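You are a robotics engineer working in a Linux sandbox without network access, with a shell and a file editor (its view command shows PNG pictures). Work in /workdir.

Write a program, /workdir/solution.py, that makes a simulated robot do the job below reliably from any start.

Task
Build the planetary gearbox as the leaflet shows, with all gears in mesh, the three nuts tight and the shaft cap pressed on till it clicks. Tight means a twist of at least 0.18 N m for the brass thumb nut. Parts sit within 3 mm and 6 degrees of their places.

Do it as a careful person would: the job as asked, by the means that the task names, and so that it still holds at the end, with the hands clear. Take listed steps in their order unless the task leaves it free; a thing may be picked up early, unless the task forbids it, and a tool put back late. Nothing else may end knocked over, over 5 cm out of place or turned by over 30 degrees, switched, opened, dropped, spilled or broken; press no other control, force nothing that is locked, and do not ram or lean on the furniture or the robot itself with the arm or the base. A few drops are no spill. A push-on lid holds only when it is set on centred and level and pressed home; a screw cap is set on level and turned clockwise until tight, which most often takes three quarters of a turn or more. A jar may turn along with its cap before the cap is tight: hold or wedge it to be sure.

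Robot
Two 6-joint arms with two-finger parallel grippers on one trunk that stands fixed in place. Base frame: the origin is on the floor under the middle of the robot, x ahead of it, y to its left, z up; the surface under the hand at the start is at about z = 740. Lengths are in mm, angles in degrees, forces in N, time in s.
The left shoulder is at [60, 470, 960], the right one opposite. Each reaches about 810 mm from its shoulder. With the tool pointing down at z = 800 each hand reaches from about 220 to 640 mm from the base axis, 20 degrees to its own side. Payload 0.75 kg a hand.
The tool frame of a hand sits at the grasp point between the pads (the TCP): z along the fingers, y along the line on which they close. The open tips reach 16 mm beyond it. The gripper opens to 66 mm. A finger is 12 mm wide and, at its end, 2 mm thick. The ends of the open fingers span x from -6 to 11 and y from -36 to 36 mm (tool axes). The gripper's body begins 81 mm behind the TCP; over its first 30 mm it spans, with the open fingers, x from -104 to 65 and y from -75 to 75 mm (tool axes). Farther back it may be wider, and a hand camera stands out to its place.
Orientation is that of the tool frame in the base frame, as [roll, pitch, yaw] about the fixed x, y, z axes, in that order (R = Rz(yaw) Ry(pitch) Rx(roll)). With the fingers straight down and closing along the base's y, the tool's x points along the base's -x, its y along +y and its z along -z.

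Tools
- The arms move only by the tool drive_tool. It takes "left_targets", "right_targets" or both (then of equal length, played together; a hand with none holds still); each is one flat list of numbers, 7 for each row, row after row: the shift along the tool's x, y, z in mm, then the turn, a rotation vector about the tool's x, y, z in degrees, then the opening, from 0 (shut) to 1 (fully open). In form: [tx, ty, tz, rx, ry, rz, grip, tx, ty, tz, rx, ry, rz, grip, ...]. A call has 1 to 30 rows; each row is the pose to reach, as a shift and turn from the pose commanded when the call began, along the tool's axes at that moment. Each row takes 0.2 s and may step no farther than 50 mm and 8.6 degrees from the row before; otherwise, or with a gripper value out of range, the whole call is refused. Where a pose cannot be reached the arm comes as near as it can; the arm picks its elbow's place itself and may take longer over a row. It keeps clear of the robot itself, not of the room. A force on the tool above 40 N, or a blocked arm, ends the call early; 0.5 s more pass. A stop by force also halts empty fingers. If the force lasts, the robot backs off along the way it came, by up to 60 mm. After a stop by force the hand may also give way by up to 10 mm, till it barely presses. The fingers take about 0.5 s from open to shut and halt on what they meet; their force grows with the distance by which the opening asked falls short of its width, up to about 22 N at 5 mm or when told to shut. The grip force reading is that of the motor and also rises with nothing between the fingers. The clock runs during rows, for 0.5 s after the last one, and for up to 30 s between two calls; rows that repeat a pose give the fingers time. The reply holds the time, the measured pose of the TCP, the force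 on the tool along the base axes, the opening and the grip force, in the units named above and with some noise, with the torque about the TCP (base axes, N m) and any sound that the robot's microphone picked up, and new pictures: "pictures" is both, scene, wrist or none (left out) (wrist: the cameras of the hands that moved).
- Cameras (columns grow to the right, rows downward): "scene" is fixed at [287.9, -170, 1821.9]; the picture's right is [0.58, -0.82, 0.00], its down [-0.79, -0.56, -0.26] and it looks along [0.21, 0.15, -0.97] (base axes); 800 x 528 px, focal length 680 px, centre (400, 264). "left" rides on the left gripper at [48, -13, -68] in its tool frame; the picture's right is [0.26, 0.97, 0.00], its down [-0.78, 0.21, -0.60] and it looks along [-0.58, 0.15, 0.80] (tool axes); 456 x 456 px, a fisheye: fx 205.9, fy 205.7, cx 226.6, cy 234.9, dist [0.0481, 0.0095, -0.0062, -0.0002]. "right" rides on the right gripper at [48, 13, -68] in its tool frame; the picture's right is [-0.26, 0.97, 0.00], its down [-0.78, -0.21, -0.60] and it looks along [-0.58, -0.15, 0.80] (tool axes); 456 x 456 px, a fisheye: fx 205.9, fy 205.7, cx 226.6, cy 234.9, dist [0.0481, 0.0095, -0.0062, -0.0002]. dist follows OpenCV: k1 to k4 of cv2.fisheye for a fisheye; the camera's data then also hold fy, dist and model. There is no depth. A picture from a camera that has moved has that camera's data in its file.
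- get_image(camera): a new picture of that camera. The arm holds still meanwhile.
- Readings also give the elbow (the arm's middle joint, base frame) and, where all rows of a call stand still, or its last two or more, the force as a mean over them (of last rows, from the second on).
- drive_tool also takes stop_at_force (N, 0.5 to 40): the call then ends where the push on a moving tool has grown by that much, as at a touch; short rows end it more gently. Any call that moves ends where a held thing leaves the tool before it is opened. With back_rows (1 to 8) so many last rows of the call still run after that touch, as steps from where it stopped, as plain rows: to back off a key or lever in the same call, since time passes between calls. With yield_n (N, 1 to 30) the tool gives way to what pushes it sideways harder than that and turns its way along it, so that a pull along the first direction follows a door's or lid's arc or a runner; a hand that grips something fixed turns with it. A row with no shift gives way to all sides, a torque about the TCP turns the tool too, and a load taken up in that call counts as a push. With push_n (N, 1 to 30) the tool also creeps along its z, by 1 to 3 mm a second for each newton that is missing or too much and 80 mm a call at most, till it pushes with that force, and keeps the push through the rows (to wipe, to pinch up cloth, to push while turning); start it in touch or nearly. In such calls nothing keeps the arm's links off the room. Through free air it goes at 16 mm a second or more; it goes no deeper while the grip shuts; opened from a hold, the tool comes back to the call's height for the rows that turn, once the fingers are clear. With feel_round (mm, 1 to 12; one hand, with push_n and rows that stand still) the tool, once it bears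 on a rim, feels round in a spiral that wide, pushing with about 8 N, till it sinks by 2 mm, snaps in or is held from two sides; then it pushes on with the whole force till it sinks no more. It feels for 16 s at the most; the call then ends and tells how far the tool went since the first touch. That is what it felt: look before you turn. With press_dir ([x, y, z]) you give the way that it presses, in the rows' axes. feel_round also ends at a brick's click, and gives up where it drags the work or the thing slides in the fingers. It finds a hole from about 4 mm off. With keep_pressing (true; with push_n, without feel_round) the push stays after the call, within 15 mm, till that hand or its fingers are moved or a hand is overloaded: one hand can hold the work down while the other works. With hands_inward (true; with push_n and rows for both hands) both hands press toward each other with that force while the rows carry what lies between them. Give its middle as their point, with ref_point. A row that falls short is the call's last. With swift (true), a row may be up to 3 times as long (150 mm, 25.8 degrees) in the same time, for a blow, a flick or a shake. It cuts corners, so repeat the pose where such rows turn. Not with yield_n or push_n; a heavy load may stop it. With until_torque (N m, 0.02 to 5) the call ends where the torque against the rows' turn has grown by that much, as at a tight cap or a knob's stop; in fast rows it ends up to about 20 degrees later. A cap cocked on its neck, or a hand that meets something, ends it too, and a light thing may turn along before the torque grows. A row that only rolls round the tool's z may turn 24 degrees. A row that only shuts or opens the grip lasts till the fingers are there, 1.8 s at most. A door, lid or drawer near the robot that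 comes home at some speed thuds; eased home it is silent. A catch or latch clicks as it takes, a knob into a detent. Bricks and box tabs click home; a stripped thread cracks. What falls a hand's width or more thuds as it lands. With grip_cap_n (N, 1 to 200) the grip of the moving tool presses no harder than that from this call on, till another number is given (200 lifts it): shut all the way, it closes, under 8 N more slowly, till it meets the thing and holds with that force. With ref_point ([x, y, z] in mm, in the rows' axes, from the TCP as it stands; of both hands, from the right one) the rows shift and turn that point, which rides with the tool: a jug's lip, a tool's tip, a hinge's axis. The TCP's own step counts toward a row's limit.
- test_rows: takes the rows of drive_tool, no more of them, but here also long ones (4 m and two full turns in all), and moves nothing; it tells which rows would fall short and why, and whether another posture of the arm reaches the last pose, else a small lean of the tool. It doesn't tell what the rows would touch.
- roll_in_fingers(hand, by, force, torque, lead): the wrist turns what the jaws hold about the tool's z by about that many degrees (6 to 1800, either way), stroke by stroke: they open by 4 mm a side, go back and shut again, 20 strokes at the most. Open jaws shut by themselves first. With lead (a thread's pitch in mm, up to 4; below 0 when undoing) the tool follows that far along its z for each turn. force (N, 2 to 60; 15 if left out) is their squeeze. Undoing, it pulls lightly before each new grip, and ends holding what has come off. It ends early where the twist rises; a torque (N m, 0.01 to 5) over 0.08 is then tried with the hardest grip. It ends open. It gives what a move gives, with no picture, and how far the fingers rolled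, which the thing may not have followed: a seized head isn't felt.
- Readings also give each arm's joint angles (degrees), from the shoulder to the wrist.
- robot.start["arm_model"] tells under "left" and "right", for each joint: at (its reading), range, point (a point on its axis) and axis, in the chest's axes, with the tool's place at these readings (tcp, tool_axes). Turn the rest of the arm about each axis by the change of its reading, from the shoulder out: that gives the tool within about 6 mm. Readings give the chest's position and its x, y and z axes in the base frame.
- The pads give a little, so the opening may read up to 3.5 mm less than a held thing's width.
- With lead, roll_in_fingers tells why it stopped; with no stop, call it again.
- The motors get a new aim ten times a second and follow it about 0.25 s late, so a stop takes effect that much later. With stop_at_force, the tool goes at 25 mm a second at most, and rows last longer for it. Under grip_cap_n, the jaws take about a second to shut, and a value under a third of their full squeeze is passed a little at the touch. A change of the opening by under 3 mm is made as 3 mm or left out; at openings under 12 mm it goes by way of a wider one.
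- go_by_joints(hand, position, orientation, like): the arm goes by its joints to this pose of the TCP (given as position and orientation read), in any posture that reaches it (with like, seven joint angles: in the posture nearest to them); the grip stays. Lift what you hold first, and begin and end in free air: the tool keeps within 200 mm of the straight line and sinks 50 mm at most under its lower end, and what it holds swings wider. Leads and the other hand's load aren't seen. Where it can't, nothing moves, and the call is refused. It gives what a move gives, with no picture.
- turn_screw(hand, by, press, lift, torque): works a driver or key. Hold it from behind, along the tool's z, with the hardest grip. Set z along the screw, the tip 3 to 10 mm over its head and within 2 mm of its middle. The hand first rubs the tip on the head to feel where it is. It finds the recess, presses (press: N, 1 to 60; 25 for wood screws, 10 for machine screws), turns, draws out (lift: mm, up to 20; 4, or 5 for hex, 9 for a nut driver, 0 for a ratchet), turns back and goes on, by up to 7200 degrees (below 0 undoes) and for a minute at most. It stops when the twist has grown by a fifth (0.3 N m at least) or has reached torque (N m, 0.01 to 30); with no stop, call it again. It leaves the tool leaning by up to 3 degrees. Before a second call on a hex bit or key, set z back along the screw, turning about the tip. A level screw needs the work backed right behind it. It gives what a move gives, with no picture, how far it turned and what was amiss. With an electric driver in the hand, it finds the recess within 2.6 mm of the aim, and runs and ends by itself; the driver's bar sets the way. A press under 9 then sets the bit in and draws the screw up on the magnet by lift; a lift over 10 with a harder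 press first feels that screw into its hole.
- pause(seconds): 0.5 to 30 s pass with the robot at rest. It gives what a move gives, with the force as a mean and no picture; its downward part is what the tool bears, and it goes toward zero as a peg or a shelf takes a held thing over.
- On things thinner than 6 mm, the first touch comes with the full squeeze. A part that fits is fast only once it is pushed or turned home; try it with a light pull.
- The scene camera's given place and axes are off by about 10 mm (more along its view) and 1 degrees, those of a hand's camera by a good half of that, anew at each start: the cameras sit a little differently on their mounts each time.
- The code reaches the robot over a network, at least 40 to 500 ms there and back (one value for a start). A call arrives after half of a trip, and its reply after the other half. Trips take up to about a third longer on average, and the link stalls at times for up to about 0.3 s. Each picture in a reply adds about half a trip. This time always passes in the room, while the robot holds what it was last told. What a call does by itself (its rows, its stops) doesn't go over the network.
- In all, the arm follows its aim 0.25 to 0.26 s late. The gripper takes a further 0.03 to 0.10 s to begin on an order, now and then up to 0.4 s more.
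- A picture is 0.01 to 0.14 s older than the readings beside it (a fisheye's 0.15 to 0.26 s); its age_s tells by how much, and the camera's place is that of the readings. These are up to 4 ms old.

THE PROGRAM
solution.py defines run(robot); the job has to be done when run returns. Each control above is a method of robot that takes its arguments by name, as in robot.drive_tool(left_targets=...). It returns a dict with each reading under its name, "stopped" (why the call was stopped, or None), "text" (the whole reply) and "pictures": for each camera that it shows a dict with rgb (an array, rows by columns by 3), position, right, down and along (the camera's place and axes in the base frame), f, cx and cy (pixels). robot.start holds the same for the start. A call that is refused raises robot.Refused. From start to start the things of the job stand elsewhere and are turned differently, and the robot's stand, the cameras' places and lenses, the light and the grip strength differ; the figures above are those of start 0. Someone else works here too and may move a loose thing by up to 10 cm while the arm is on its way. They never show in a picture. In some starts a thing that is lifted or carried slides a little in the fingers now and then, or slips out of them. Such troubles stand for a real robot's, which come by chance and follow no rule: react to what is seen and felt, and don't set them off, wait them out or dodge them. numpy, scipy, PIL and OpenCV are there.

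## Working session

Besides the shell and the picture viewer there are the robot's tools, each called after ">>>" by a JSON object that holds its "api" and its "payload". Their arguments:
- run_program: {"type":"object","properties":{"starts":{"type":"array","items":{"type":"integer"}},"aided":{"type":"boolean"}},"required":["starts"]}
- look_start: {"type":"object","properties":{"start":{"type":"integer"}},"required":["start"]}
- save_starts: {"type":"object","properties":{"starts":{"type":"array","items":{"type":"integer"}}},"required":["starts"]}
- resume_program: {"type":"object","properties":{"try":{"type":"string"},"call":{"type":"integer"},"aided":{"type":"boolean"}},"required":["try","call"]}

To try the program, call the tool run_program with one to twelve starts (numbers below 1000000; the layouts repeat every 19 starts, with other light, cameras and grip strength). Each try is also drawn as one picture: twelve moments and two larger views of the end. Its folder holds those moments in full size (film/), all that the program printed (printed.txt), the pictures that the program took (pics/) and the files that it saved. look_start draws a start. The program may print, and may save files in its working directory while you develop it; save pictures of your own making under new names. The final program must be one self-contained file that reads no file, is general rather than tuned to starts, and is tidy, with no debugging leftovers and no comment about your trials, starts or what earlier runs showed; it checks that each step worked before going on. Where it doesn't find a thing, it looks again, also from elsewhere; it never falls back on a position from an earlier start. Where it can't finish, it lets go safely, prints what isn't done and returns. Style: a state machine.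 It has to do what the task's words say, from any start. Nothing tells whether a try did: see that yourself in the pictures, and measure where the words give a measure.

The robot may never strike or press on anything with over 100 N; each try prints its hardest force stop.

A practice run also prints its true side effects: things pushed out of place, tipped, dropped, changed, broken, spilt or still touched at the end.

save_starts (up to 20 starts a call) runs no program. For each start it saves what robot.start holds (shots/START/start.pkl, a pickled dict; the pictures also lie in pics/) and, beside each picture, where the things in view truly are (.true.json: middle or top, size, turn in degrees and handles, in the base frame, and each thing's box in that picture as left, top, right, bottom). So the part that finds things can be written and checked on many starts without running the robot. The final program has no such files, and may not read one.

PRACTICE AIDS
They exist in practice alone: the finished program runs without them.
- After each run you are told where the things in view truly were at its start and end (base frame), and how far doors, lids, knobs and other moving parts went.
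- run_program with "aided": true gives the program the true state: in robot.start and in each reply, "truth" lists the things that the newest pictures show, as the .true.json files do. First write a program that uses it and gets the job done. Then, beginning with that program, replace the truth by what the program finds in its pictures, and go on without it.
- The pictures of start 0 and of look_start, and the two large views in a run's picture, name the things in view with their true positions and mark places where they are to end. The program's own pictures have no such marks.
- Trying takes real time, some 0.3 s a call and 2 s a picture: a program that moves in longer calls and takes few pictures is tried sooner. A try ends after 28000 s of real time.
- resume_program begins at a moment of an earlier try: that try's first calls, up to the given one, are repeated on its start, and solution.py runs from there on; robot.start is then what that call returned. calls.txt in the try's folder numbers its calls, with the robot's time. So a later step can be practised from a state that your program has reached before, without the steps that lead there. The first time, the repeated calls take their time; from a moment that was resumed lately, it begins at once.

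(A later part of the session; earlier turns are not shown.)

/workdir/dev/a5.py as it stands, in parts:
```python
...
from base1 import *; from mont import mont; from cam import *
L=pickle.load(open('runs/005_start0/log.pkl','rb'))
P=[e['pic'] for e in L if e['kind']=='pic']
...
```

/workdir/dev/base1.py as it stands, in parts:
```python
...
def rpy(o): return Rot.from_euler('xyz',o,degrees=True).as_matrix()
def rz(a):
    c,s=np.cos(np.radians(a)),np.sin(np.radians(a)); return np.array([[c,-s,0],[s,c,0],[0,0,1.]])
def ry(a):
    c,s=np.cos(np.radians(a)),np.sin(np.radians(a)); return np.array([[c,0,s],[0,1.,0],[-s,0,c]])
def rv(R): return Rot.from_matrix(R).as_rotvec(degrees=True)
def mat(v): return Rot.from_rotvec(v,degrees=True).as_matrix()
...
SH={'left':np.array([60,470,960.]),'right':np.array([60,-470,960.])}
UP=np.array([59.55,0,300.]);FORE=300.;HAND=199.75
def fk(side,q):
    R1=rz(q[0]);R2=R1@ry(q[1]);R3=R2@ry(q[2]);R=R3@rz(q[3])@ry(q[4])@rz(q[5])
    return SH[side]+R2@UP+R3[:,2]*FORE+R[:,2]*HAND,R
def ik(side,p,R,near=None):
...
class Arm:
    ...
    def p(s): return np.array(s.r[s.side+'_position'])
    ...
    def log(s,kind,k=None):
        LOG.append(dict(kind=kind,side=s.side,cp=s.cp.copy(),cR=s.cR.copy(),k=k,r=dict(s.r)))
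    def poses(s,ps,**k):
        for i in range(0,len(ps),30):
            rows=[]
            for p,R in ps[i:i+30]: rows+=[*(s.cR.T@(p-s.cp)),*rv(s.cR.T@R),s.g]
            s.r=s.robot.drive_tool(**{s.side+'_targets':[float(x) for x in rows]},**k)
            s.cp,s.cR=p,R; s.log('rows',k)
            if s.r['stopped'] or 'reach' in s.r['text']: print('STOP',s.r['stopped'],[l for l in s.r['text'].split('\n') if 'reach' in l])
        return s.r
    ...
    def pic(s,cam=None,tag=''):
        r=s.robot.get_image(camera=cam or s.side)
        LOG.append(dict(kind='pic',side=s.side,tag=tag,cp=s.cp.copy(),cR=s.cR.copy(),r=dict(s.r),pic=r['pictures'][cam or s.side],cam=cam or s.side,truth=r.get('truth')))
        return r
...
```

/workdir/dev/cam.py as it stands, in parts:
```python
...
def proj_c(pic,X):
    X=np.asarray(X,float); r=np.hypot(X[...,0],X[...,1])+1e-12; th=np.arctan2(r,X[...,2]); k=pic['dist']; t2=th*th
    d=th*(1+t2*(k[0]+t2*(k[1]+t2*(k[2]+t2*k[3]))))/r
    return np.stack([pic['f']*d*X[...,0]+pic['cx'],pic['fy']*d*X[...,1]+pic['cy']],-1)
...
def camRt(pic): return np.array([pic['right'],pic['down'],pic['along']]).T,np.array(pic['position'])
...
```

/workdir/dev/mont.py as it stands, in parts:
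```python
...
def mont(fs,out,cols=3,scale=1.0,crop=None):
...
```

View /workdir/v/a.png

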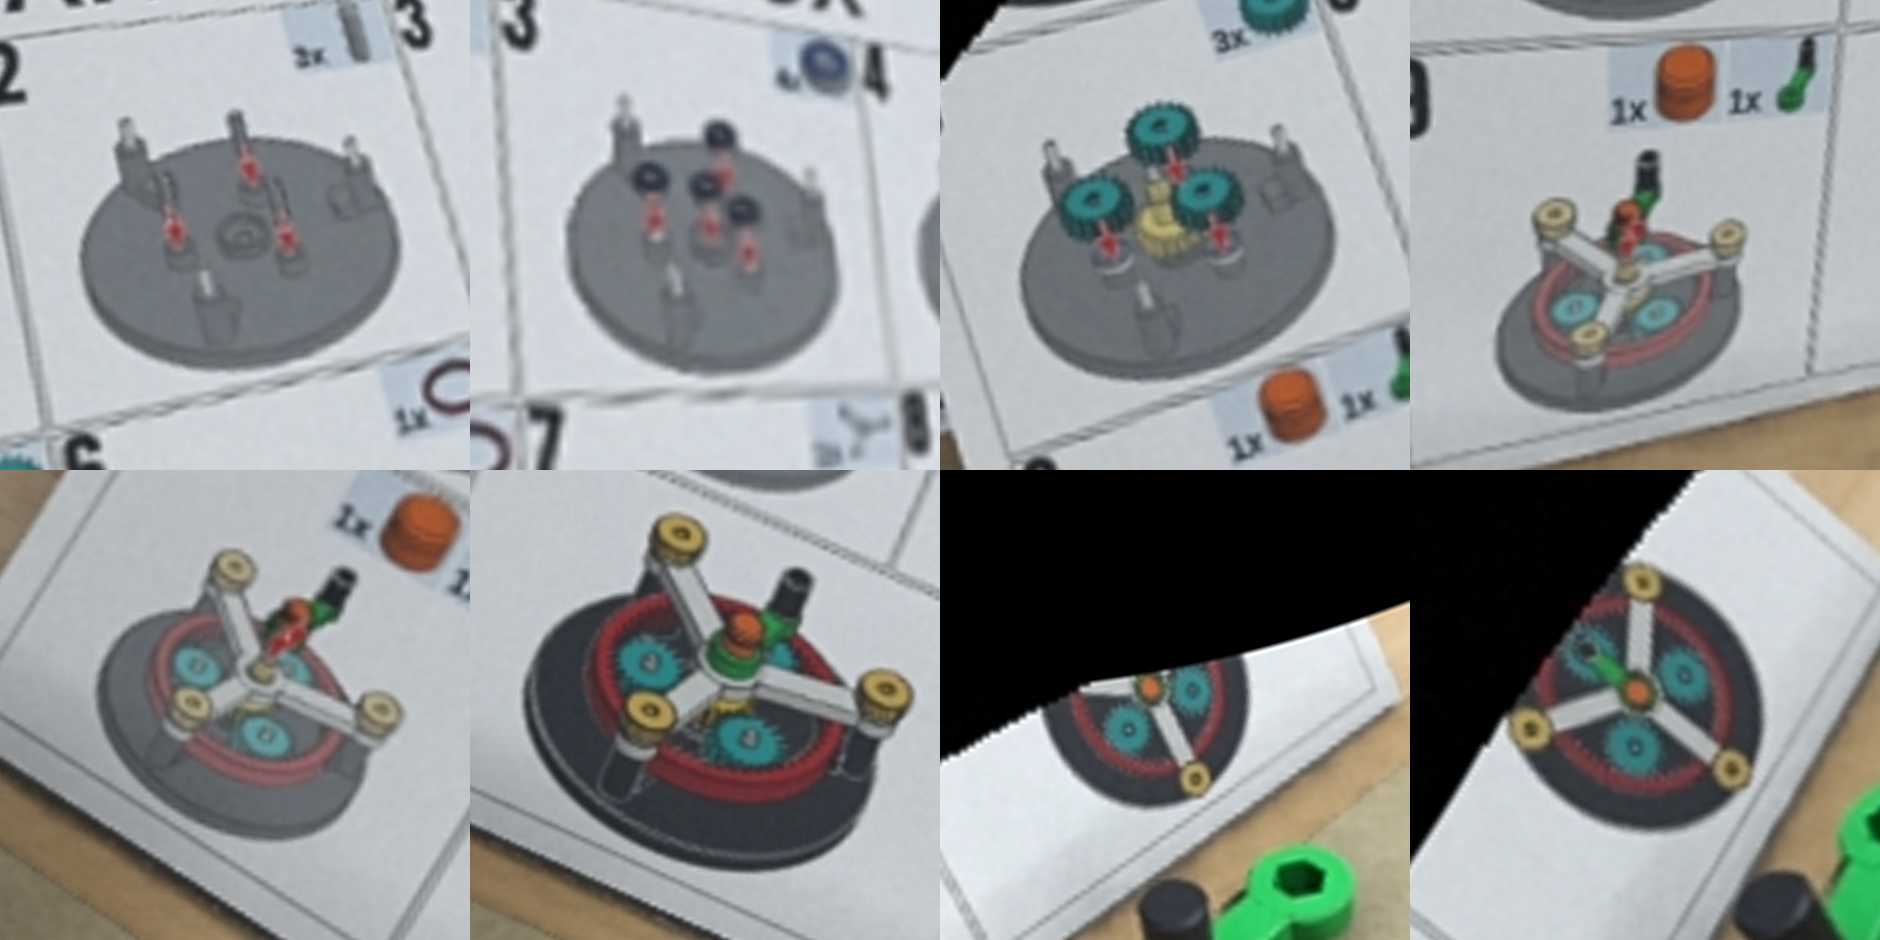

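```bash
cd /workdir; cat > dev/sfm.py <<'E'
import sys; sys.path.insert(0,'dev')
from base1 import *; from mont import mont; from cam import *
from scipy.optimize import least_squares
from scipy.sparse import lil_matrix
run=sys.argv[1]
L=pickle.load(open(run+'/log.pkl','rb'))
E=[e for e in L if e['kind']=='pic' and e['tag']=='cal']
P=[e['pic'] for e in E]
S=0.6;X0,Y0=200,-600;W,H=1100,2100
def ortho(pic,R,t,z=748,mask=None):
    xs=X0+S*np.arange(W);ys=Y0+S*np.arange(H)
    X=np.stack([*np.meshgrid(xs,ys),np.full((H,W),z)],-1)-t
    m=proj_c(pic,X@R).astype(np.float32)
    im=cv2.remap(pic['rgb'],m[...,0],m[...,1],cv2.INTER_CUBIC)
    ok=cv2.remap(mask,m[...,0],m[...,1],cv2.INTER_NEAREST)&(np.hypot(X[...,0],X[...,1])<-X[...,2]*1.7)
    return im,ok,m
masks={}
for side in ('left','right'):
    st=np.array([e['pic']['rgb'].max(-1) for e in E if e['side']==side])
    m=(np.percentile(st,60,axis=0)>95).astype(np.uint8)
    masks[side]=cv2.erode(m,np.ones((9,9),np.uint8))
sift=cv2.SIFT_create(contrastThreshold=0.008,nfeatures=2500)
F=[]
for e in E:
    R,t=camRt(e['pic']); im,ok,m=ortho(e['pic'],R,t,mask=masks[e['side']])
    g=cv2.cvtColor(im,cv2.COLOR_RGB2GRAY)
    kp,de=sift.detectAndCompute(g,cv2.erode(ok.astype(np.uint8),np.ones((9,9),np.uint8)))
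    xy=np.array([k.pt for k in kp]); sz=np.array([k.size for k in kp])
    uv=np.array([cv2.getRectSubPix(m[...,0].copy(),(1,1),tuple(map(float,p)))[0,0] if 0 else 0 for p in xy])
    Xw=np.c_[X0+S*(xy[:,0]-.25),Y0+S*(xy[:,1]-.25),np.full(len(xy),748.)]
    F.append(dict(X=Xw,uv=proj_c(e['pic'],(Xw-t)@R),de=de,sz=sz))
pairs=[]
for i in range(len(E)):
    for j in range(i):
        a,b=F[i],F[j]
        D=np.linalg.norm(a['X'][:,None,:2].astype(np.float32)-b['X'][None,:,:2].astype(np.float32),axis=-1)
        if (D<10).sum()<30: continue
        d=(a['de']**2).sum(1)[:,None]+(b['de']**2).sum(1)[None]-2*a['de']@b['de'].T
        d[D>60]=1e9
        k=np.argmin(d,1); d1=d[np.arange(len(k)),k]; d2=np.partition(d,1,1)[:,1]
        ok=(d1<.6*d2)&(d1<260**2)&(a['sz']<14)
        if ok.sum()<12: continue
        ia=np.nonzero(ok)[0]; ib=k[ok]
        Hm,inl=cv2.findHomography(a['X'][ia,:2],b['X'][ib,:2],cv2.RANSAC,2.5)
        if inl is None or inl.sum()<12: continue
        inl=inl.ravel()>0
        pairs.append((i,j,ia[inl],ib[inl]))
print(len(pairs),np.bincount([p[0] for p in pairs]+[p[1] for p in pairs],[len(p[2]) for p in pairs]*2))
pickle.dump((F,pairs,masks),open(run+'/match.pkl','wb'))
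E
time python3 dev/sfm.py runs/005_start0
```

```text
225 [111. 122. 194. 196. 114.  68. 206. 293. 159. 143. 389. 599. 296. 538. 421. 789. 866. 577. 512. 558. 599. 302. 673. 651. 259. 151. 664. 693. 259. 154. 185. 150. 136.  48. 151. 265.  24. 161.   0.
 124. 120. 499. 658. 504. 249. 280.  40. 367. 211.]
real	1m38.461s
user	2m35.703s
sys	0m8.654s
```

```bash
cd /workdir; cat > dev/ba.py <<'E'
import sys; sys.path.insert(0,'dev')
from base1 import *; from cam import *
from scipy.sparse import coo_matrix, csgraph, diags
from scipy.sparse.linalg import spsolve
run=sys.argv[1]
L=pickle.load(open(run+'/log.pkl','rb'))
E=[e for e in L if e['kind']=='pic' and e['tag']=='cal']
F,pairs,masks=pickle.load(open(run+'/match.pkl','rb'))
off=np.cumsum([0]+[len(f['X']) for f in F]); N=off[-1]
a=np.concatenate([off[p[0]]+p[2] for p in pairs]);b=np.concatenate([off[p[1]]+p[3] for p in pairs])
n,lab=csgraph.connected_components(coo_matrix((np.ones(len(a)),(a,b)),(N,N)),directed=False)
cnt=np.bincount(lab); keep=cnt[lab]>=2
ci=np.searchsorted(off,np.arange(N),side='right')-1
UV=np.concatenate([f['uv'] for f in F])[keep]; X=np.concatenate([f['X'] for f in F])[keep]; ci=ci[keep]
_,pi=np.unique(lab[keep],return_inverse=True)
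PT=np.array([X[pi==k].mean(0) for k in range(pi.max()+1)])
Rs=np.array([camRt(e['pic'])[0] for e in E]); ts=np.array([camRt(e['pic'])[1] for e in E]); R0=Rs.copy();t0=ts.copy()
pic=E[0]['pic']; print({k:E[0]['pic'][k] for k in ('f','cx','cy')},{k:E[-1]['pic'][k] for k in ('f','cx','cy')})
def res(Rs,ts,PT): return proj_c(pic,np.einsum('ni,nij->nj',PT[pi]-ts[ci],Rs[ci]))-UV
nc=len(E);npt=len(PT);print(nc,npt,len(UV))
for it in range(40):
    r=res(Rs,ts,PT); e=np.linalg.norm(r,axis=1); s=max(.5,8*.7**it); w=1/(1+(e/s)**2)
    J=[]
    for k in range(3):
        d=np.zeros(3);d[k]=1e-3
        J.append((res(mat(d)@Rs,ts,PT)-r)/1e-3)
    for k in range(3):
        d=np.zeros(3);d[k]=1e-3
        J.append((res(Rs,ts+d,PT)-r)/1e-3)
    J+=[-x for x in J[3:6]]
    rows=np.tile(np.arange(2*len(r)),9); cols=np.concatenate([np.repeat(ci*6+k,2) for k in range(6)]+[np.repeat(nc*6+pi*3+k,2) for k in range(3)])
    sw=np.repeat(np.sqrt(w),2)
    A=coo_matrix((np.concatenate([j.ravel()*sw for j in J]),(rows,cols))).tocsr()
    pw=np.r_[np.tile([1/20]*3+[1/100]*3,nc),np.tile([1e-3,1e-3,1/40],npt)]**2
    pr=np.r_[np.c_[rv(Rs@R0.transpose(0,2,1)),ts-t0].ravel(),(PT-np.c_[PT[:,:2],np.full(npt,748)]).ravel()]
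    d=spsolve((A.T@A+diags(pw)).tocsc(),-(A.T@(r.ravel()*sw)+pw*pr))
    dc=d[:nc*6].reshape(-1,6); Rs=mat(dc[:,:3])@Rs; ts=ts+dc[:,3:]; PT=PT+d[nc*6:].reshape(-1,3)
print(np.median(e),(e<1).mean())
pickle.dump((Rs,ts,PT,pi,ci,e),open(run+'/ba.pkl','wb'))
for i in range(nc): print(i,E[i]['side'],((ci==i)&(e<1)).sum(),rv(Rs[i]@R0[i].T),ts[i]-t0[i])
E
time python3 dev/ba.py runs/005_start0
```

```text
{'f': 205.9, 'cx': 226.6, 'cy': 234.9} {'f': 205.9, 'cx': 226.6, 'cy': 234.9}
49 3788 10300
0.14682441430758641 0.887378640776699
0 left 77 [-5.44  5.69  1.67] [  9.85   6.71 -67.39]
1 left 84 [-5.55  6.25  0.45] [ 12.29  21.4  -56.43]
2 left 89 [-4.55  5.8   2.88] [  1.98  -1.38 -57.05]
3 left 63 [-4.79  4.68  2.23] [ 11.98 -24.28 -64.57]
4 left 84 [-4.73  5.67  2.26] [ 26.13  22.09 -57.93]
5 left 57 [-4.5   3.86  3.36] [ 38.49 -52.57 -51.03]
6 left 134 [-4.26  2.65  3.53] [ 27.98 -97.23 -52.54]
7 left 175 [-5.39  3.43  2.57] [ 26.75 -78.43 -43.11]
8 left 126 [-5.48  3.19  2.58] [-13.59 -72.7  -63.61]
9 left 94 [-4.89  1.94  2.9 ] [ -12.92 -125.65  -57.06]
10 left 205 [-3.29  2.08  3.86] [  54.02 -115.84  -52.88]
11 left 291 [-4.12  2.34  3.48] [  56.12 -128.32  -83.98]
12 left 170 [-3.61  3.85  2.63] [ 66.81 -46.34 -86.33]
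13 left 257 [-4.51  3.75  3.  ] [ 75.76 -94.56 -98.93]
14 left 261 [-4.34  3.86  3.  ] [  40.8   -75.09 -111.55]
15 left 436 [-4.74  5.91  2.14] [-18.96  20.8  -92.51]
16 left 457 [-4.63  5.7   2.31] [-22.77  22.36 -75.77]
17 left 305 [-3.57  6.22  2.93] [-19.8   22.46 -71.17]
18 left 254 [-4.92  5.01  2.56] [-29.91  -2.08 -71.41]
19 left 304 [-4.26  5.42  2.83] [ -5.5   14.39 -70.32]
20 left 328 [-4.45  6.11  2.4 ] [-11.96  34.85 -78.5 ]
21 left 191 [-3.57  3.96  4.04] [  7.47 -39.58 -60.73]
22 left 329 [-3.22  3.1   4.49] [ -1.91 -91.49 -55.19]
23 left 298 [-2.76  3.58  4.32] [  0.05 -88.6  -65.16]
24 left 123 [-4.63  3.41  3.28] [-56.07 -68.79 -78.5 ]
25 left 55 [-5.43  3.13  3.54] [ -54.3  -125.58  -71.75]
26 left 302 [-1.8   3.31  4.99] [  27.69 -111.54  -55.55]
27 left 367 [-3.58  2.91  3.9 ] [  28.37 -106.46  -88.53]
28 left 173 [-3.64  4.35  3.15] [ 37.14 -29.08 -90.12]
29 left 121 [-3.17  7.56  2.84] [-33.4  -41.22 -93.82]
30 left 133 [-3.47  7.87  2.19] [ -37.82  -44.05 -108.54]
31 left 112 [-3.26  8.32  1.51] [ -40.37  -14.68 -113.19]
32 right 101 [-2.01  3.62 -2.81] [  1.9   39.9  -65.96]
33 right 26 [-4.13  5.27 -3.44] [ -8.39  52.43 -51.89]
34 right 114 [-2.32  2.95 -3.45] [  7.04  28.36 -54.92]
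35 right 223 [-1.    3.75 -2.37] [-31.92 160.22 -57.23]
36 right 15 [-13.66   7.07  -8.8 ] [-43.02  90.28 -43.73]
37 right 131 [-1.14  3.58 -2.3 ] [ 39.18 109.12 -43.98]
38 right 0 [-0. -0.  0.] [0. 0. 0.]
39 right 96 [-0.8   3.68 -2.19] [ 54.   150.97 -91.24]
40 right 89 [-1.61  4.79 -2.02] [  27.35  129.11 -107.3 ]
41 right 317 [-1.95  4.19 -2.1 ] [-22.54  24.56 -92.27]
42 right 388 [-1.98  4.3  -2.12] [-25.01  22.48 -75.76]
43 right 287 [-1.58  3.71 -1.78] [-23.55  23.81 -72.76]
44 right 218 [-1.04  5.29 -2.24] [-61.96 156.13 -71.73]
45 right 230 [-1.13  4.92 -2.21] [-63.5  156.38 -60.34]
46 right 18 [-2.72  3.39 -2.3 ] [-75.05  68.5  -66.74]
47 right 234 [-1.31  4.55 -1.92] [ 13.38  97.36 -52.71]
48 right 198 [-0.15  4.05 -1.58] [ 21.69 200.89 -53.06]
real	8m31.522s
user	8m2.691s
sys	0m25.815s
```

```bash
cd /workdir; cat > dev/gauge.py <<'E'
import sys; sys.path.insert(0,'dev')
from base1 import *; from cam import *; from mont import mont
run=sys.argv[1]
L=pickle.load(open(run+'/log.pkl','rb'))
E=[e for e in L if e['kind']=='pic' and e['tag']=='cal']
Rs,ts,PT,pi,ci,er=pickle.load(open(run+'/ba.pkl','rb'))
good=[i for i in range(len(E)) if ((ci==i)&(er<1)).sum()>50]
R0=np.array([camRt(e['pic'])[0] for e in E]); t0=np.array([camRt(e['pic'])[1] for e in E])
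def ume(A,B):
    a=A-A.mean(0);b=B-B.mean(0);U,S,V=np.linalg.svd(b.T@a);D=np.diag([1,1,np.linalg.det(U@V)]);R=U@D@V;s=(S*np.diag(D)).sum()/(a*a).sum();return s,R,B.mean(0)-s*R@A.mean(0)
s,R,t=ume(ts[good],t0[good]); ts=s*ts@R.T+t; Rs=R@Rs; PT=s*PT@R.T+t; print(s,rv(R))
def tri(obs):
    obs=list(obs)
    for it in range(4):
        A=sum(np.eye(3)-np.outer(d,d) for o,d in obs); b=sum((np.eye(3)-np.outer(d,d))@o for o,d in obs); X=np.linalg.solve(A,b)
        e=np.array([np.linalg.norm(np.cross(X-o,d)) for o,d in obs]); obs=[o for o,x in zip(obs,e) if x<max(.4,2*np.median(e))]
    return X,len(obs),np.median(e)
known=[('b',(510,y,761)) for y in (220,280,340,400)]+[('n',(435,y,765)) for y in (-140,-205)]+[('p',(440,395,766)),('p',(445,207,762)),('c',(600,-320,766))]
for rep in range(2):
  A=[];B=[]
  for k,p in known:
    p=np.array(p,float);obs=[]
    for i in good:
        pic=E[i]['pic']; d=p-ts[i]
        if np.hypot(*d[:2])>-d[2]*(.9 if k in 'bn' else .7) or -d[2]>330: continue
        a=np.arange(-120,121)*.25; X=np.stack([*np.meshgrid(p[0]+a,p[1]+a),np.full((241,241),p[2])],-1)
        m=proj_c(pic,(X-ts[i])@Rs[i]).astype(np.float32); im=cv2.remap(pic['rgb'],m[...,0],m[...,1],cv2.INTER_CUBIC).astype(np.float32)
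        r,g,b=im.transpose(2,0,1)
        f={'b':(b-r),'n':r-b+r,'p':(g+b)-r,'c':b}[k]
        rr=np.hypot(*np.meshgrid(a[76:-76],a[76:-76]))
        T={'b':(rr>6)&(rr<9.3),'n':rr>3.5,'p':rr>4.3,'c':rr>7.5}[k].astype(np.float32)
        c=cv2.matchTemplate(f,T,cv2.TM_CCOEFF_NORMED); _,mx,_,loc=cv2.minMaxLoc(c)
        if mx<.7: continue
        x=X[loc[1]+44,loc[0]+44]-ts[i]; obs.append((ts[i],x/np.linalg.norm(x)))
    if len(obs)>=3:
        X,n,e=tri(obs); print(k,p,X-p,n,round(e,2)); 
        if e<.5: A.append(X);B.append(p)
  # plane from board points
  cnt=np.bincount(pi,er<1); Q=PT[(cnt>=3)&(PT[:,0]>400)&(PT[:,0]<690)&(abs(PT[:,1])<410)]
  w=np.ones(len(Q))
  for it in range(20):
    M=np.c_[Q[:,:2],np.ones(len(Q))]; c=np.linalg.lstsq(M*w[:,None],Q[:,2]*w,rcond=None)[0]; w=1/(1+((M@c-Q[:,2])/max(.5,5*.8**it))**2)
  n=np.array([-c[0],-c[1],1]);n/=np.linalg.norm(n); Rl=mat(np.degrees(np.cross(n,[0,0,1])))
  A=np.array(A)@Rl.T;B=np.array(B); a=A[:,0]+1j*A[:,1];b=B[:,0]+1j*B[:,1]; z=((b-b.mean())*np.conj(a-a.mean())).sum()/(abs(a-a.mean())**2).sum()
  s=abs(z);R=rz(np.degrees(np.angle(z))); t=(B-s*A@R.T).mean(0); R=R@Rl
  Q=s*Q@R.T+t; print('board z',np.average(Q[:,2],weights=w**2),s,rv(R))
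  ts=s*ts@R.T+t; Rs=R@Rs; PT=s*PT@R.T+t
for i in good: print(i,E[i]['side'],rv(Rs[i]@R0[i].T),ts[i]-t0[i])
pickle.dump((Rs,ts,good),open(run+'/poses.pkl','wb'))
E
time python3 dev/gauge.py runs/005_start0
```

```text
1.7072999740803243 [ 0.81 -3.15  2.91]
b [510. 220. 761.] [ 1.03 -7.77 -2.9 ] 9 0.13
b [510. 280. 761.] [ 1.38 -9.21 -2.  ] 10 0.14
b [510. 340. 761.] [  1.89 -10.65  -1.4 ] 7 0.1
b [510. 400. 761.] [  2.42 -11.97  -0.73] 5 0.13
p [440. 395. 766.] [  3.97 -11.47  -0.63] 3 0.06
p [445. 207. 762.] [ 2.47 -6.99 -2.84] 5 0.11
c [ 600. -320.  766.] [13.79  2.22 -8.8 ] 3 0.34
board z 748.3521043866812 1.0160773891272628 [-0.68  0.14 -1.06]
b [510. 220. 761.] [-2.61 -0.12 -0.82] 8 0.2
b [510. 280. 761.] [-1.3  -0.3   0.07] 10 0.08
b [510. 340. 761.] [ 0.39 -0.86 -0.24] 7 0.14
b [510. 400. 761.] [ 1.93 -1.28 -0.05] 5 0.13
n [ 435. -140.  765.] [-11.92   3.84  -0.04] 3 0.18
p [440. 395. 766.] [ 2.5   0.69 -0.02] 4 0.06
p [445. 207. 762.] [-2.47  1.94 -0.22] 6 0.09
c [ 600. -320.  766.] [ 1.62 -0.16 -0.18] 3 0.15
board z 748.5168211781686 1.0007314445441935 [0.   0.01 0.46]
0 left [-5.48  2.59  3.86] [-2.88 10.97  5.36]
1 left [-5.57  3.15  2.64] [-6.87 11.19  4.52]
2 left [-4.63  2.71  5.09] [ 1.21 12.87  5.43]
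3 left [-4.82  1.6   4.44] [-2.74  7.64  5.3 ]
4 left [-4.78  2.59  4.48] [-4.57 10.17  5.67]
5 left [-4.55  0.78  5.58] [-2.1   8.04  4.41]
6 left [-4.29 -0.43  5.75] [-1.07  6.48  4.78]
7 left [-5.4   0.33  4.76] [-5.94  7.31  4.51]
8 left [-5.49  0.09  4.77] [-3.18  8.39  4.71]
9 left [-4.88 -1.15  5.11] [-1.59  6.1   5.49]
10 left [-3.32 -0.97  6.11] [-0.28  5.08  3.72]
11 left [-4.14 -0.73  5.71] [-0.5   5.35  2.52]
12 left [-3.64  0.79  4.87] [-2.89  5.63  2.6 ]
13 left [-4.54  0.67  5.22] [-1.13  6.14  3.3 ]
14 left [-4.37  0.78  5.22] [-3.56  6.92  7.48]
15 left [-4.79  2.83  4.35] [-2.29 13.38  9.21]
16 left [-4.69  2.62  4.52] [-2.52 12.21  8.81]
17 left [-3.65  3.16  5.18] [ 1.25 15.79 10.12]
18 left [-4.97  1.92  4.77] [-1.9  10.33  9.12]
19 left [-4.33  2.34  5.05] [-1.98 11.38  8.61]
20 left [-4.52  3.03  4.62] [-1.86 14.02  8.61]
21 left [-3.64  0.9   6.28] [-0.55 13.89  8.51]
22 left [-3.29  0.04  6.74] [-0.78 14.5   8.11]
23 left [-2.83  0.53  6.59] [ 0.94 13.11  9.17]
24 left [-4.66  0.33  5.5 ] [-4.47 11.75  9.61]
25 left [-5.47  0.03  5.73] [ 0.46 13.42  7.77]
26 left [-1.88  0.28  7.28] [-1.28 16.65  6.28]
27 left [-3.62 -0.16  6.14] [-0.37  8.92  9.21]
28 left [-3.69  1.28  5.39] [-3.78  7.05  7.25]
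29 left [-3.28  4.5   5.09] [-1.13 22.56 -0.29]
30 left [-3.57  4.8   4.43] [-0.73 22.24 -0.85]
31 left [-3.35  5.27  3.77] [ 0.36 21.85 -1.19]
32 right [-1.89  0.59 -0.52] [-11.7   -6.73   6.9 ]
34 right [-2.17 -0.08 -1.17] [-13.24  -4.17   4.9 ]
35 right [-0.9   0.74 -0.06] [-17.98   0.74  13.47]
37 right [-1.03  0.57  0.01] [-11.51  -2.13  14.25]
39 right [-0.7   0.68  0.13] [-14.59  -1.57  11.75]
40 right [-1.53  1.77  0.28] [-5.58  1.74 11.32]
41 right [-1.86  1.16  0.19] [-3.01 -5.52  8.99]
42 right [-1.89  1.27  0.17] [-2.31 -4.91  9.47]
43 right [-1.49  0.69  0.52] [-2.23 -6.58  9.89]
44 right [-0.97  2.28  0.07] [-9.22 -0.98 11.86]
45 right [-1.05  1.91  0.1 ] [-10.63  -0.94  12.98]
47 right [-1.23  1.53  0.39] [-6.22 -0.99 11.64]
48 right [-0.07  1.06  0.75] [-11.06   5.98  14.38]
real	0m1.126s
user	0m1.141s
sys	0m0.149s
```

```bash
cd /workdir; sed -i "s/,('c',(600,-320,766))\]/]/; s/for rep in range(2)/for rep in range(3)/; s/^for i in good: print.*$//" dev/gauge.py; python3 dev/gauge.py runs/005_start0 | tail -10
cat > dev/armfit.py <<'E'
import sys; sys.path.insert(0,'dev')
from base1 import *; from cam import *
from scipy.optimize import least_squares
run=sys.argv[1]
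L=pickle.load(open(run+'/log.pkl','rb'))
E=[e for e in L if e['kind']=='pic' and e['tag']=='cal']
Rs,ts,good=pickle.load(open(run+'/poses.pkl','rb'))
def frames(side,q):
    R1=rz(q[0]);R2=R1@ry(q[1]);R3=R2@ry(q[2]);R4=R3@rz(q[3]);R5=R4@ry(q[4]);R=R5@rz(q[5])
    S=SH[side];El=S+R2@UP;W=El+R3[:,2]*FORE
    return [np.array([0,0,1.]),R1[:,1],R1[:,1],R3[:,2],R4[:,1],R[:,2]],[S,S,El,W,W,W],R
def grav(side,q):
    ax,pt,R=frames(side,q); S,_,El,W=pt[:4]
    ms=[(0.79,S+(El-S)*.68,1),(0.32,El+(W-El)*.35,2),(0.41,El+(W-El)*.85,3),(0.115,W+R[:,2]*46,4),(0.25,W+R[:,2]*100,5),(0.42,W+R[:,2]*90-R[:,0]*20,5),(0.17,W+R[:,2]*150,5)]
    return np.array([sum(np.cross((c-pt[j])/1000,[0,0,-9.81*m])@ax[j] for m,c,k in ms if k>=j) for j in range(6)])
for side in ('left','right'):
    I=[i for i in good if E[i]['side']==side]
    Q=[];C=[];D=[]
    for i in I:
        r=E[i]['r']; p=np.array(r[side+'_position']);R=rpy(r[side+'_orientation']); Rc,tc=camRt(E[i]['pic'])
        C.append((R.T@Rc,R.T@(tc-p)))
    Rm=Rot.from_matrix([c[0] for c in C]).mean().as_matrix(); tm=np.mean([c[1] for c in C],0); print(side,Rm.T.round(4),tm,np.std([c[1] for c in C],0))
    for i in I:
        Rc,tc=camRt(E[i]['pic']); R=Rot.from_matrix(Rc@Rm.T).as_matrix(); Q.append(ik(side,tc-R@tm,R)); D.append(Q[-1]-ik(side,E[i]['cp'],E[i]['cR']))
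    Q=np.array(Q);G=np.array([grav(side,q) for q in Q])
    def f(x,mode):
        out=[]
        for k,i in enumerate(I):
            q=Q[k]+x[:6]+(x[12:18]*G[k] if mode>0 else 0)+(x[18:24]*np.tanh(G[k]/.05) if mode>1 else 0)
            p,R=fk(side,q); Rc=R@mat(x[6:9])@Rm; tc=p+R@(tm+x[9:12])
            out.append(np.r_[rv(Rs[i]@Rc.T)*2,ts[i]-tc-x[24:27]])
        return np.r_[np.ravel(out),x[:6]*.02,x[6:9]*.3,x[9:12]*.02,x[12:24]*.05,x[24:]*.05]
    for mode in (0,1,2):
        s=least_squares(f,np.zeros(27),args=(mode,),loss='soft_l1'); r=s.fun[:6*len(I)].reshape(-1,6)*[.5,.5,.5,1,1,1]
        print(mode,'rms',r.std(0),'off',s.x[:6],'cam',s.x[6:12],'\n   comp',s.x[12:18],'bl',s.x[18:24],'base',s.x[24:])
    if side=='left':
        for k,i in enumerate(I): print(i,r[k],Q[k].round(0),G[k][1:])
E
python3 dev/armfit.py runs/005_start0
```

```text
board z 748.2321284037743 0.9972705017520679 [-0.    0.03  0.03]
b [510. 220. 761.] [ 0.01  0.27 -0.29] 9 0.2
b [510. 280. 761.] [-0.14  0.1  -0.1 ] 10 0.18
b [510. 340. 761.] [-0.11 -0.1  -0.24] 7 0.14
b [510. 400. 761.] [-0.06 -0.11 -0.21] 5 0.15
n [ 435. -140.  765.] [-0.09 -0.01 -0.01] 3 0.09
n [ 435. -205.  765.] [ 0.05 -0.22  0.35] 4 0.27
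p [440. 395. 766.] [ 0.25 -0.06 -0.01] 4 0.06
p [445. 207. 762.] [0.24 0.32 0.1 ] 5 0.05
board z 748.2838515345927 0.9998986798080687 [0. 0. 0.]
left [[ 0.26  0.97  0.  ]
 [-0.78  0.21 -0.6 ]
 [-0.58  0.15  0.8 ]] [ 47.41 -12.6  -67.31] [0.34 0.16 0.18]
0 rms [0.22 0.19 0.11 0.84 0.68 0.49] off [ 1.44 -0.21  0.4  -3.97 -2.07 -2.99] cam [-0.06 -0.13 -0.03  1.05  5.31 -4.32] 
   comp [-0. -0. -0.  0. -0. -0.] bl [-0. -0.  0. -0.  0. -0.] base [-5.85  2.47  0.6 ]
1 rms [0.22 0.18 0.11 0.82 0.67 0.48] off [ 1.46 -0.37  0.13 -3.97 -2.09 -2.98] cam [-0.07 -0.13 -0.03  0.94  5.3  -4.  ] 
   comp [-0.    0.    0.1  -0.09  0.03  0.02] bl [-0. -0.  0.  0.  0.  0.] base [-5.75  2.25  0.36]
2 rms [0.22 0.18 0.11 0.81 0.67 0.48] off [ 1.46 -0.3   0.13 -3.99 -2.04 -2.96] cam [-0.08 -0.14 -0.03  0.92  5.3  -3.94] 
   comp [ 0.    0.    0.09 -0.07  0.24  0.01] bl [-0.   -0.05  0.02 -0.   -0.14  0.08] base [-5.75  2.23  0.56]
0 [-0.14  0.05 -0.09  0.01  0.77  0.1 ] [-44.  46.  60.   0.  36.  -0.] [10.23  4.63 -0.    0.63  0.  ]
1 [ 0.09  0.37 -0.19  0.08  0.83  1.42] [-50.  49.  60.  37.  37. -54.] [10.31  4.52 -0.35  0.4   0.  ]
2 [-0.28 -0.14 -0.03  0.03  1.36 -0.9 ] [-38.  49.  60. -37.  37.  54.] [10.32  4.52  0.34  0.4  -0.  ]
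3 [ 0.18  0.07 -0.05  0.04 -0.37  0.36] [-39.  44.  65.   0.  49.  -0.] [ 9.83  4.39 -0.    0.43  0.  ]
4 [ 0.28 -0.34  0.32 -2.01 -0.4   0.31] [-49.  47.  63.   0.  33.   0.] [10.2   4.56 -0.    0.63  0.  ]
5 [-0.03 -0.05  0.01 -0.09  0.24 -0.46] [-37.  32.  93.   0.  37.  -0.] [ 8.33  3.79 -0.    0.36  0.  ]
6 [-0.17  0.06  0.04  0.14  0.13  0.35] [-23.  32.  94.   0.  46.  -0.] [ 8.15  3.62 -0.    0.22  0.  ]
7 [-0.15  0.23 -0.04  0.81  0.82  0.21] [-31.  29. 104.  40.  36. -79.] [ 7.67  3.39 -0.29  0.07  0.  ]
8 [-0.13 -0.28  0.08 -0.67 -0.1  -0.5 ] [-25.  40.  73.  -0.  38.   0.] [ 9.54  4.34  0.    0.51 -0.  ]
9 [-0.16 -0.14 -0.01 -0.06 -0.99  0.53] [-12.  39.  78.   0.  45.  -0.] [ 9.23  4.08 -0.    0.36  0.  ]
10 [ 0.04  0.06  0.02  0.16 -0.27  0.02] [-20.  25. 107.  -0.  50.   0.] [ 7.12  3.18  0.    0.06 -0.  ]
11 [-0.1  -0.14  0.02 -0.22 -0.08 -0.04] [-18.  12. 109.  -6.  52.  36.] [ 6.36  3.74  0.11  0.17 -0.  ]
12 [ 0.33 -0.15 -0.1  -0.25 -0.18 -0.58] [-43.  26.  86.   0.  69.  -0.] [ 7.98  3.92 -0.    0.06  0.  ]
13 [ 0.05 -0.07 -0.08  0.47 -0.24  0.02] [-30.   2. 113.  -8.  47.  23.] [ 5.64  4.11  0.11  0.34 -0.  ]
14 [ 0.15 -0.19 -0.   -0.41 -0.64  0.41] [ -30.    2.  113.   -8.   48. -157.] [5.47 3.96 0.07 0.19 0.  ]
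15 [-0.04 -0.   -0.06  0.19  0.32  0.53] [ -41.   46.   59.  -18.   39. -151.] [10.12  4.49  0.16  0.44  0.  ]
16 [-0.01 -0.03  0.    0.03  0.31 -0.17] [ -41.   52.   54.  -15.   43. -154.] [10.37  4.41  0.14  0.39  0.  ]
17 [ 0.02  0.12 -0.02  0.11  0.55 -0.19] [ -36.   55.   54.  -43.   45. -113.] [10.46  4.34  0.38  0.21  0.  ]
18 [-0.25 -0.09  0.01  0.89 -0.22  0.21] [ -36.   49.   60.  -12.   45. -156.] [10.08  4.27  0.11  0.32  0.  ]
19 [ 0.05  0.   -0.02  0.2   0.15 -0.19] [ -42.   44.   69.  -13.   41. -155.] [9.66 4.15 0.11 0.31 0.  ]
20 [-0.02  0.01 -0.   -0.15  0.51 -0.29] [ -44.   51.   57.  -20.   37. -149.] [10.32  4.43  0.16  0.43  0.  ]
21 [ 0.15 -0.17 -0.03 -0.18  0.31 -0.03] [ -33.   30.  102.  -24.   23. -141.] [7.84 3.45 0.09 0.28 0.  ]
22 [ 0.04 -0.01 -0.    0.06 -0.34 -0.16] [ -19.   28.  111.  -32.   18. -132.] [7.28 3.11 0.08 0.24 0.  ]
23 [-0.07 -0.14  0.02 -0.38 -0.13  0.02] [-13.  29. 101. -40.  42. -91.] [ 7.67  3.34  0.25 -0.01  0.  ]
24 [ 0.35 -0.42  0.36 -1.63 -0.7   0.75] [ -21.   43.   72.  -19.   35. -149.] [9.6  4.19 0.13 0.37 0.  ]
25 [-0.84  0.47  0.19  3.24  2.3  -1.1 ] [  -9.   40.   80.  -16.   34. -151.] [9.11 3.95 0.1  0.31 0.  ]
26 [ 0.07  0.08 -0.08 -0.08 -0.7  -0.11] [ -15.   17.  130.  -61.   11. -102.] [5.79 2.59 0.07 0.07 0.  ]
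27 [-0.1  -0.06  0.   -0.05 -0.39  0.43] [ -13.    9.  115.  -21.   45. -119.] [5.89 3.54 0.14 0.08 0.  ]
28 [ 0.34 -0.26 -0.05 -0.85 -0.8  -0.54] [ -41.   18.  100.   -8.   50. -153.] [7.08 3.81 0.06 0.12 0.  ]
29 [-0.17  0.14 -0.09  0.3   0.44 -0.4 ] [ -26.   40.   89. -129.   25.  -41.] [ 9.19  3.98  0.23 -0.63  0.  ]
30 [-0.12  0.13 -0.11  0.63 -0.15  0.01] [ -24.   40.   86. -135.   30.  -37.] [ 9.38  4.16  0.26 -0.71  0.  ]
31 [ 0.    0.02 -0.14  0.19 -0.73  0.13] [ -30.   48.   72. -136.   30.  -38.] [10.17  4.45  0.28 -0.72  0.  ]
right [[-0.26  0.97  0.  ]
 [-0.78 -0.2  -0.6 ]
 [-0.58 -0.15  0.8 ]] [ 47.45  12.62 -67.62] [0.37 0.23 0.19]
0 rms [0.15 0.17 0.09 0.42 0.55 0.53] off [-0.05  0.05  0.52 -0.23  1.27 -1.  ] cam [  0.13  -0.57  -0.01   4.32   2.26 -14.59] 
   comp [-0. -0.  0. -0. -0. -0.] bl [-0. -0.  0. -0.  0.  0.] base [7.2  1.98 2.47]
1 rms [0.14 0.14 0.1  0.37 0.56 0.52] off [-0.05 -0.11  0.36 -0.22  1.18 -1.  ] cam [  0.15  -0.59  -0.01   4.22   2.26 -14.28] 
   comp [-0.    0.    0.08  0.1   0.09  0.1 ] bl [ 0.  0.  0. -0. -0. -0.] base [7.47 2.1  2.48]
2 rms [0.14 0.14 0.1  0.37 0.56 0.52] off [-0.05 -0.1   0.31 -0.23  1.18 -0.99] cam [  0.15  -0.59  -0.01   4.22   2.26 -14.32] 
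   comp [0.   0.01 0.08 0.16 0.05 0.03] bl [ 0.   -0.02  0.05 -0.02  0.02  0.63] base [7.49 2.11 2.41]
```

```bash
cd /workdir; cat > dev/d5.py <<'E'
import sys; sys.path.insert(0,'dev')
from base1 import *; from cam import *; from mont import mont
run='runs/005_start0'
L=pickle.load(open(run+'/log.pkl','rb'))
E=[e for e in L if e['kind']=='pic' and e['tag']=='cal']
Rs,ts,good=pickle.load(open(run+'/poses.pkl','rb'))
masks=pickle.load(open(run+'/match.pkl','rb'))[2]
def plane(i,o,ex,ey,w,h,s,gam=.7):
    a=(np.arange(w)-w/2)*s;b=(np.arange(h)-h/2)*s
    X=np.array(o,float)+a[None,:,None]*np.array(ex,float)+b[:,None,None]*np.array(ey,float)
    m=proj_c(E[i]['pic'],(X-ts[i])@Rs[i]).astype(np.float32)
    im=cv2.remap(E[i]['pic']['rgb'][...,::-1].copy(),m[...,0],m[...,1],cv2.INTER_CUBIC)
    return (255*(im/255.)**gam).astype(np.uint8)
def side(i,c,w=300,h=400,s=.2,zc=785,step=5):
    d=np.array([c[0],c[1],0])-ts[i]; d[2]=0; d/=np.linalg.norm(d); ex=np.cross(d,[0,0,1])
    im=plane(i,[c[0],c[1],zc],ex,[0,0,-1],w,h,s)
    for z in range(700,900,step):
        y=int(round(h/2-(z-zc)/s)); cv2.line(im,(0,y),(12,y),(0,0,255)); cv2.line(im,(w//2-2,y),(w//2+2,y),(0,0,255)); cv2.putText(im,str(z),(12,y+3),0,.3,(0,0,255))
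    for x in range(-50,51,5): cv2.line(im,(int(w/2+x/s),0),(int(w/2+x/s),6+4*(x%10==0)),(0,0,255))
    cv2.putText(im,'%d el%d'%(i,np.degrees(np.arctan2(ts[i][2]-zc,np.hypot(*(ts[i][:2]-c[:2]))))),(w-70,h-5),0,.4,(0,255,255))
    return im
def top(i,c,w=600,s=.35,step=10):
    im=plane(i,c,[1,0,0],[0,-1,0],w,w,s)
    for x in range(-100,101,step):
        for y in range(-100,101,step): cv2.circle(im,(int(round(w/2+x/s)),int(round(w/2+y/s))),1 if x or y else 2,(0,0,255),-1)
    cv2.putText(im,str(i),(5,15),0,.5,(0,255,255))
    return im
E
cat > dev/t.py <<'E'
from d5 import *
mont([top(i,[550,0,760]) for i in (15,19,42)],'v/a.png',3,1)
E
python3 dev/t.py
```

```text
(no output)
```

View /workdir/v/a.png

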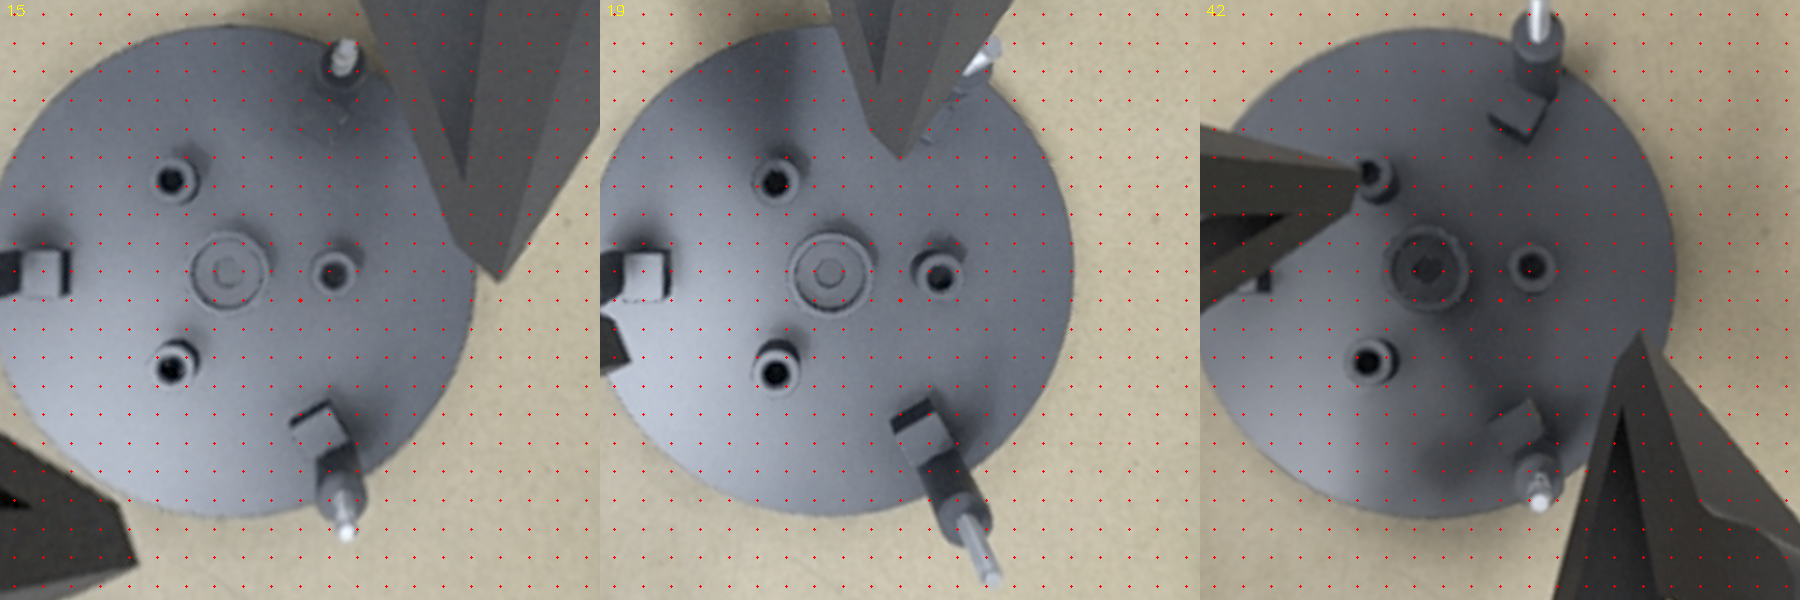

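```bash
cd /workdir; cat > dev/t.py <<'E'
from d5 import *
p=lambda a,r:[525+r*np.cos(np.radians(a)),10+r*np.sin(np.radians(a))]
ims=[side(21,p(180,72),zc=782),side(1,p(60,72),zc=782),side(2,p(-60,72),zc=782),side(34,p(60,72),zc=782),side(21,p(120,36),zc=782),side(21,p(0,0),zc=782),
side(21,[546,150],zc=782),side(22,[488,150],zc=782),side(1,[640,210],zc=782),side(19,[640,210],zc=782),side(3,[640,210],zc=782),side(6,[510,400],zc=782)]
mont(ims,'v/a.png',6,1)
E
python3 dev/t.py
```

```text
(no output)
```

View /workdir/v/a.png

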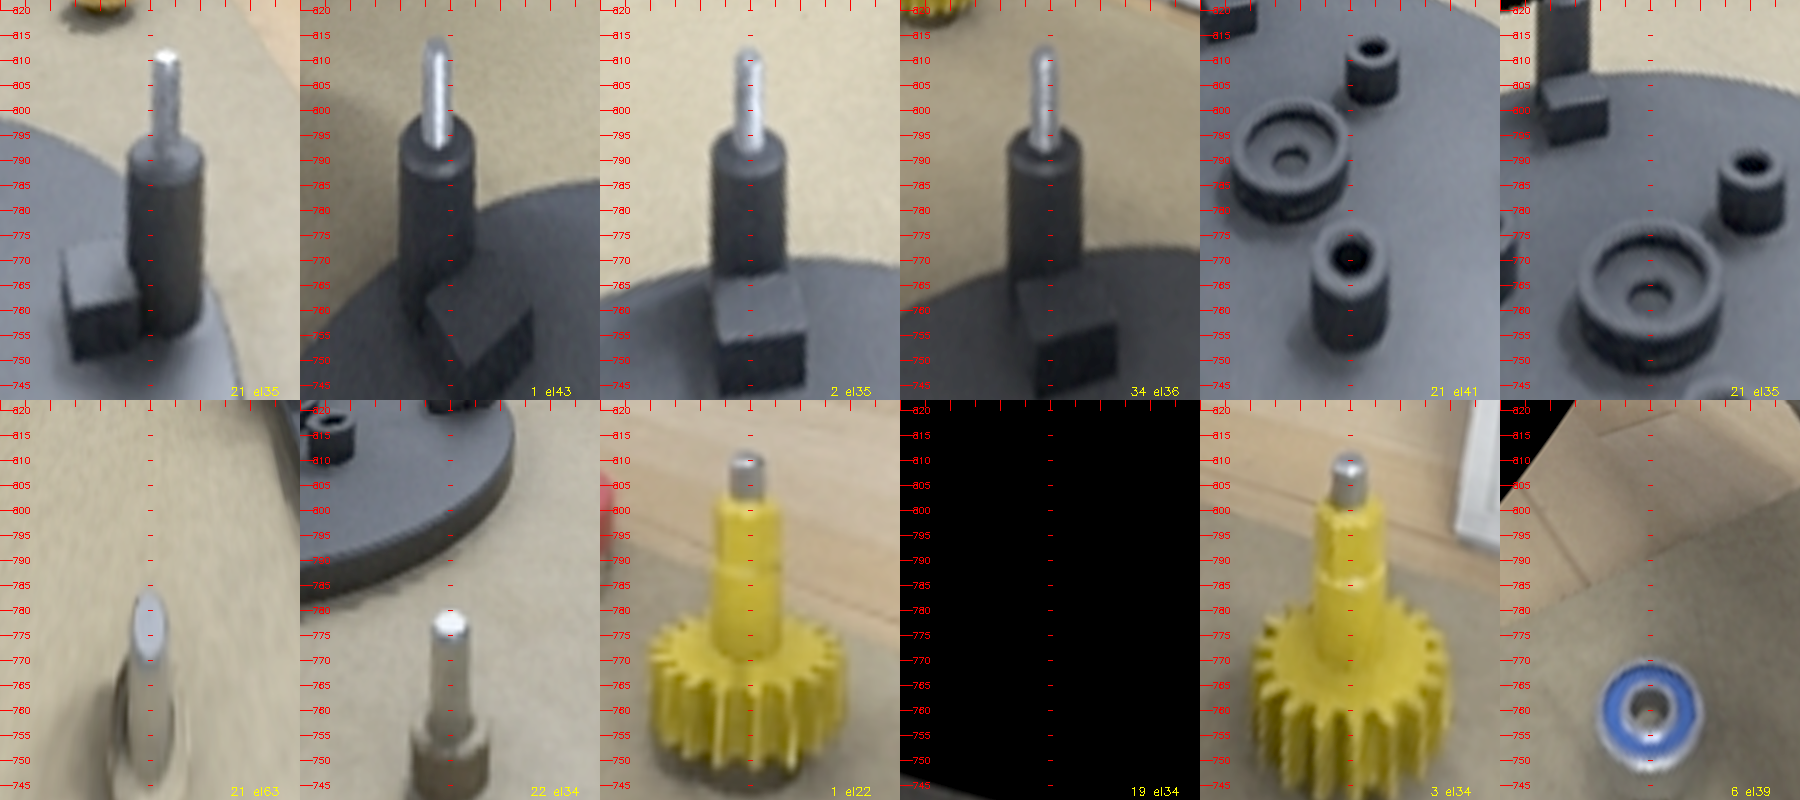

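```bash
cd /workdir
cat > dev/t.py <<'E'
import sys; sys.path.insert(0,'dev')
from base1 import *; from cam import *; from mont import mont
L=pickle.load(open('runs/005_start0/log.pkl','rb'))
E=[e for e in L if e['kind']=='pic' and e['side']=='left']
im=np.median([e['pic']['rgb'] for e in E[15:29]],0)[...,::-1]
im=(255*(im/255)**.6).astype(np.uint8)
im=cv2.resize(im[150:],None,fx=3,fy=3,interpolation=cv2.INTER_CUBIC)
for x in range(0,456,20):
    cv2.putText(im,str(x),(x*3,10),0,.35,(0,0,255))
    for y in range(160,456,20):
        cv2.circle(im,(x*3+1,(y-150)*3+1),1,(0,0,255),-1); cv2.putText(im,str(y),(0,(y-150)*3),0,.35,(0,0,255))
L=pickle.load(open('runs/004_start0/log.pkl','rb'))
P=[e['pic']['rgb'][130:436,:,::-1] for e in L if e['kind']=='pic']
s=np.vstack([P[2],P[4],P[5]]); s=(255*(s/255)**.6).astype(np.uint8)
cv2.imwrite('v/a.png',np.hstack([im,s]))
E
python3 dev/t.py
```

```text
(no output)
```

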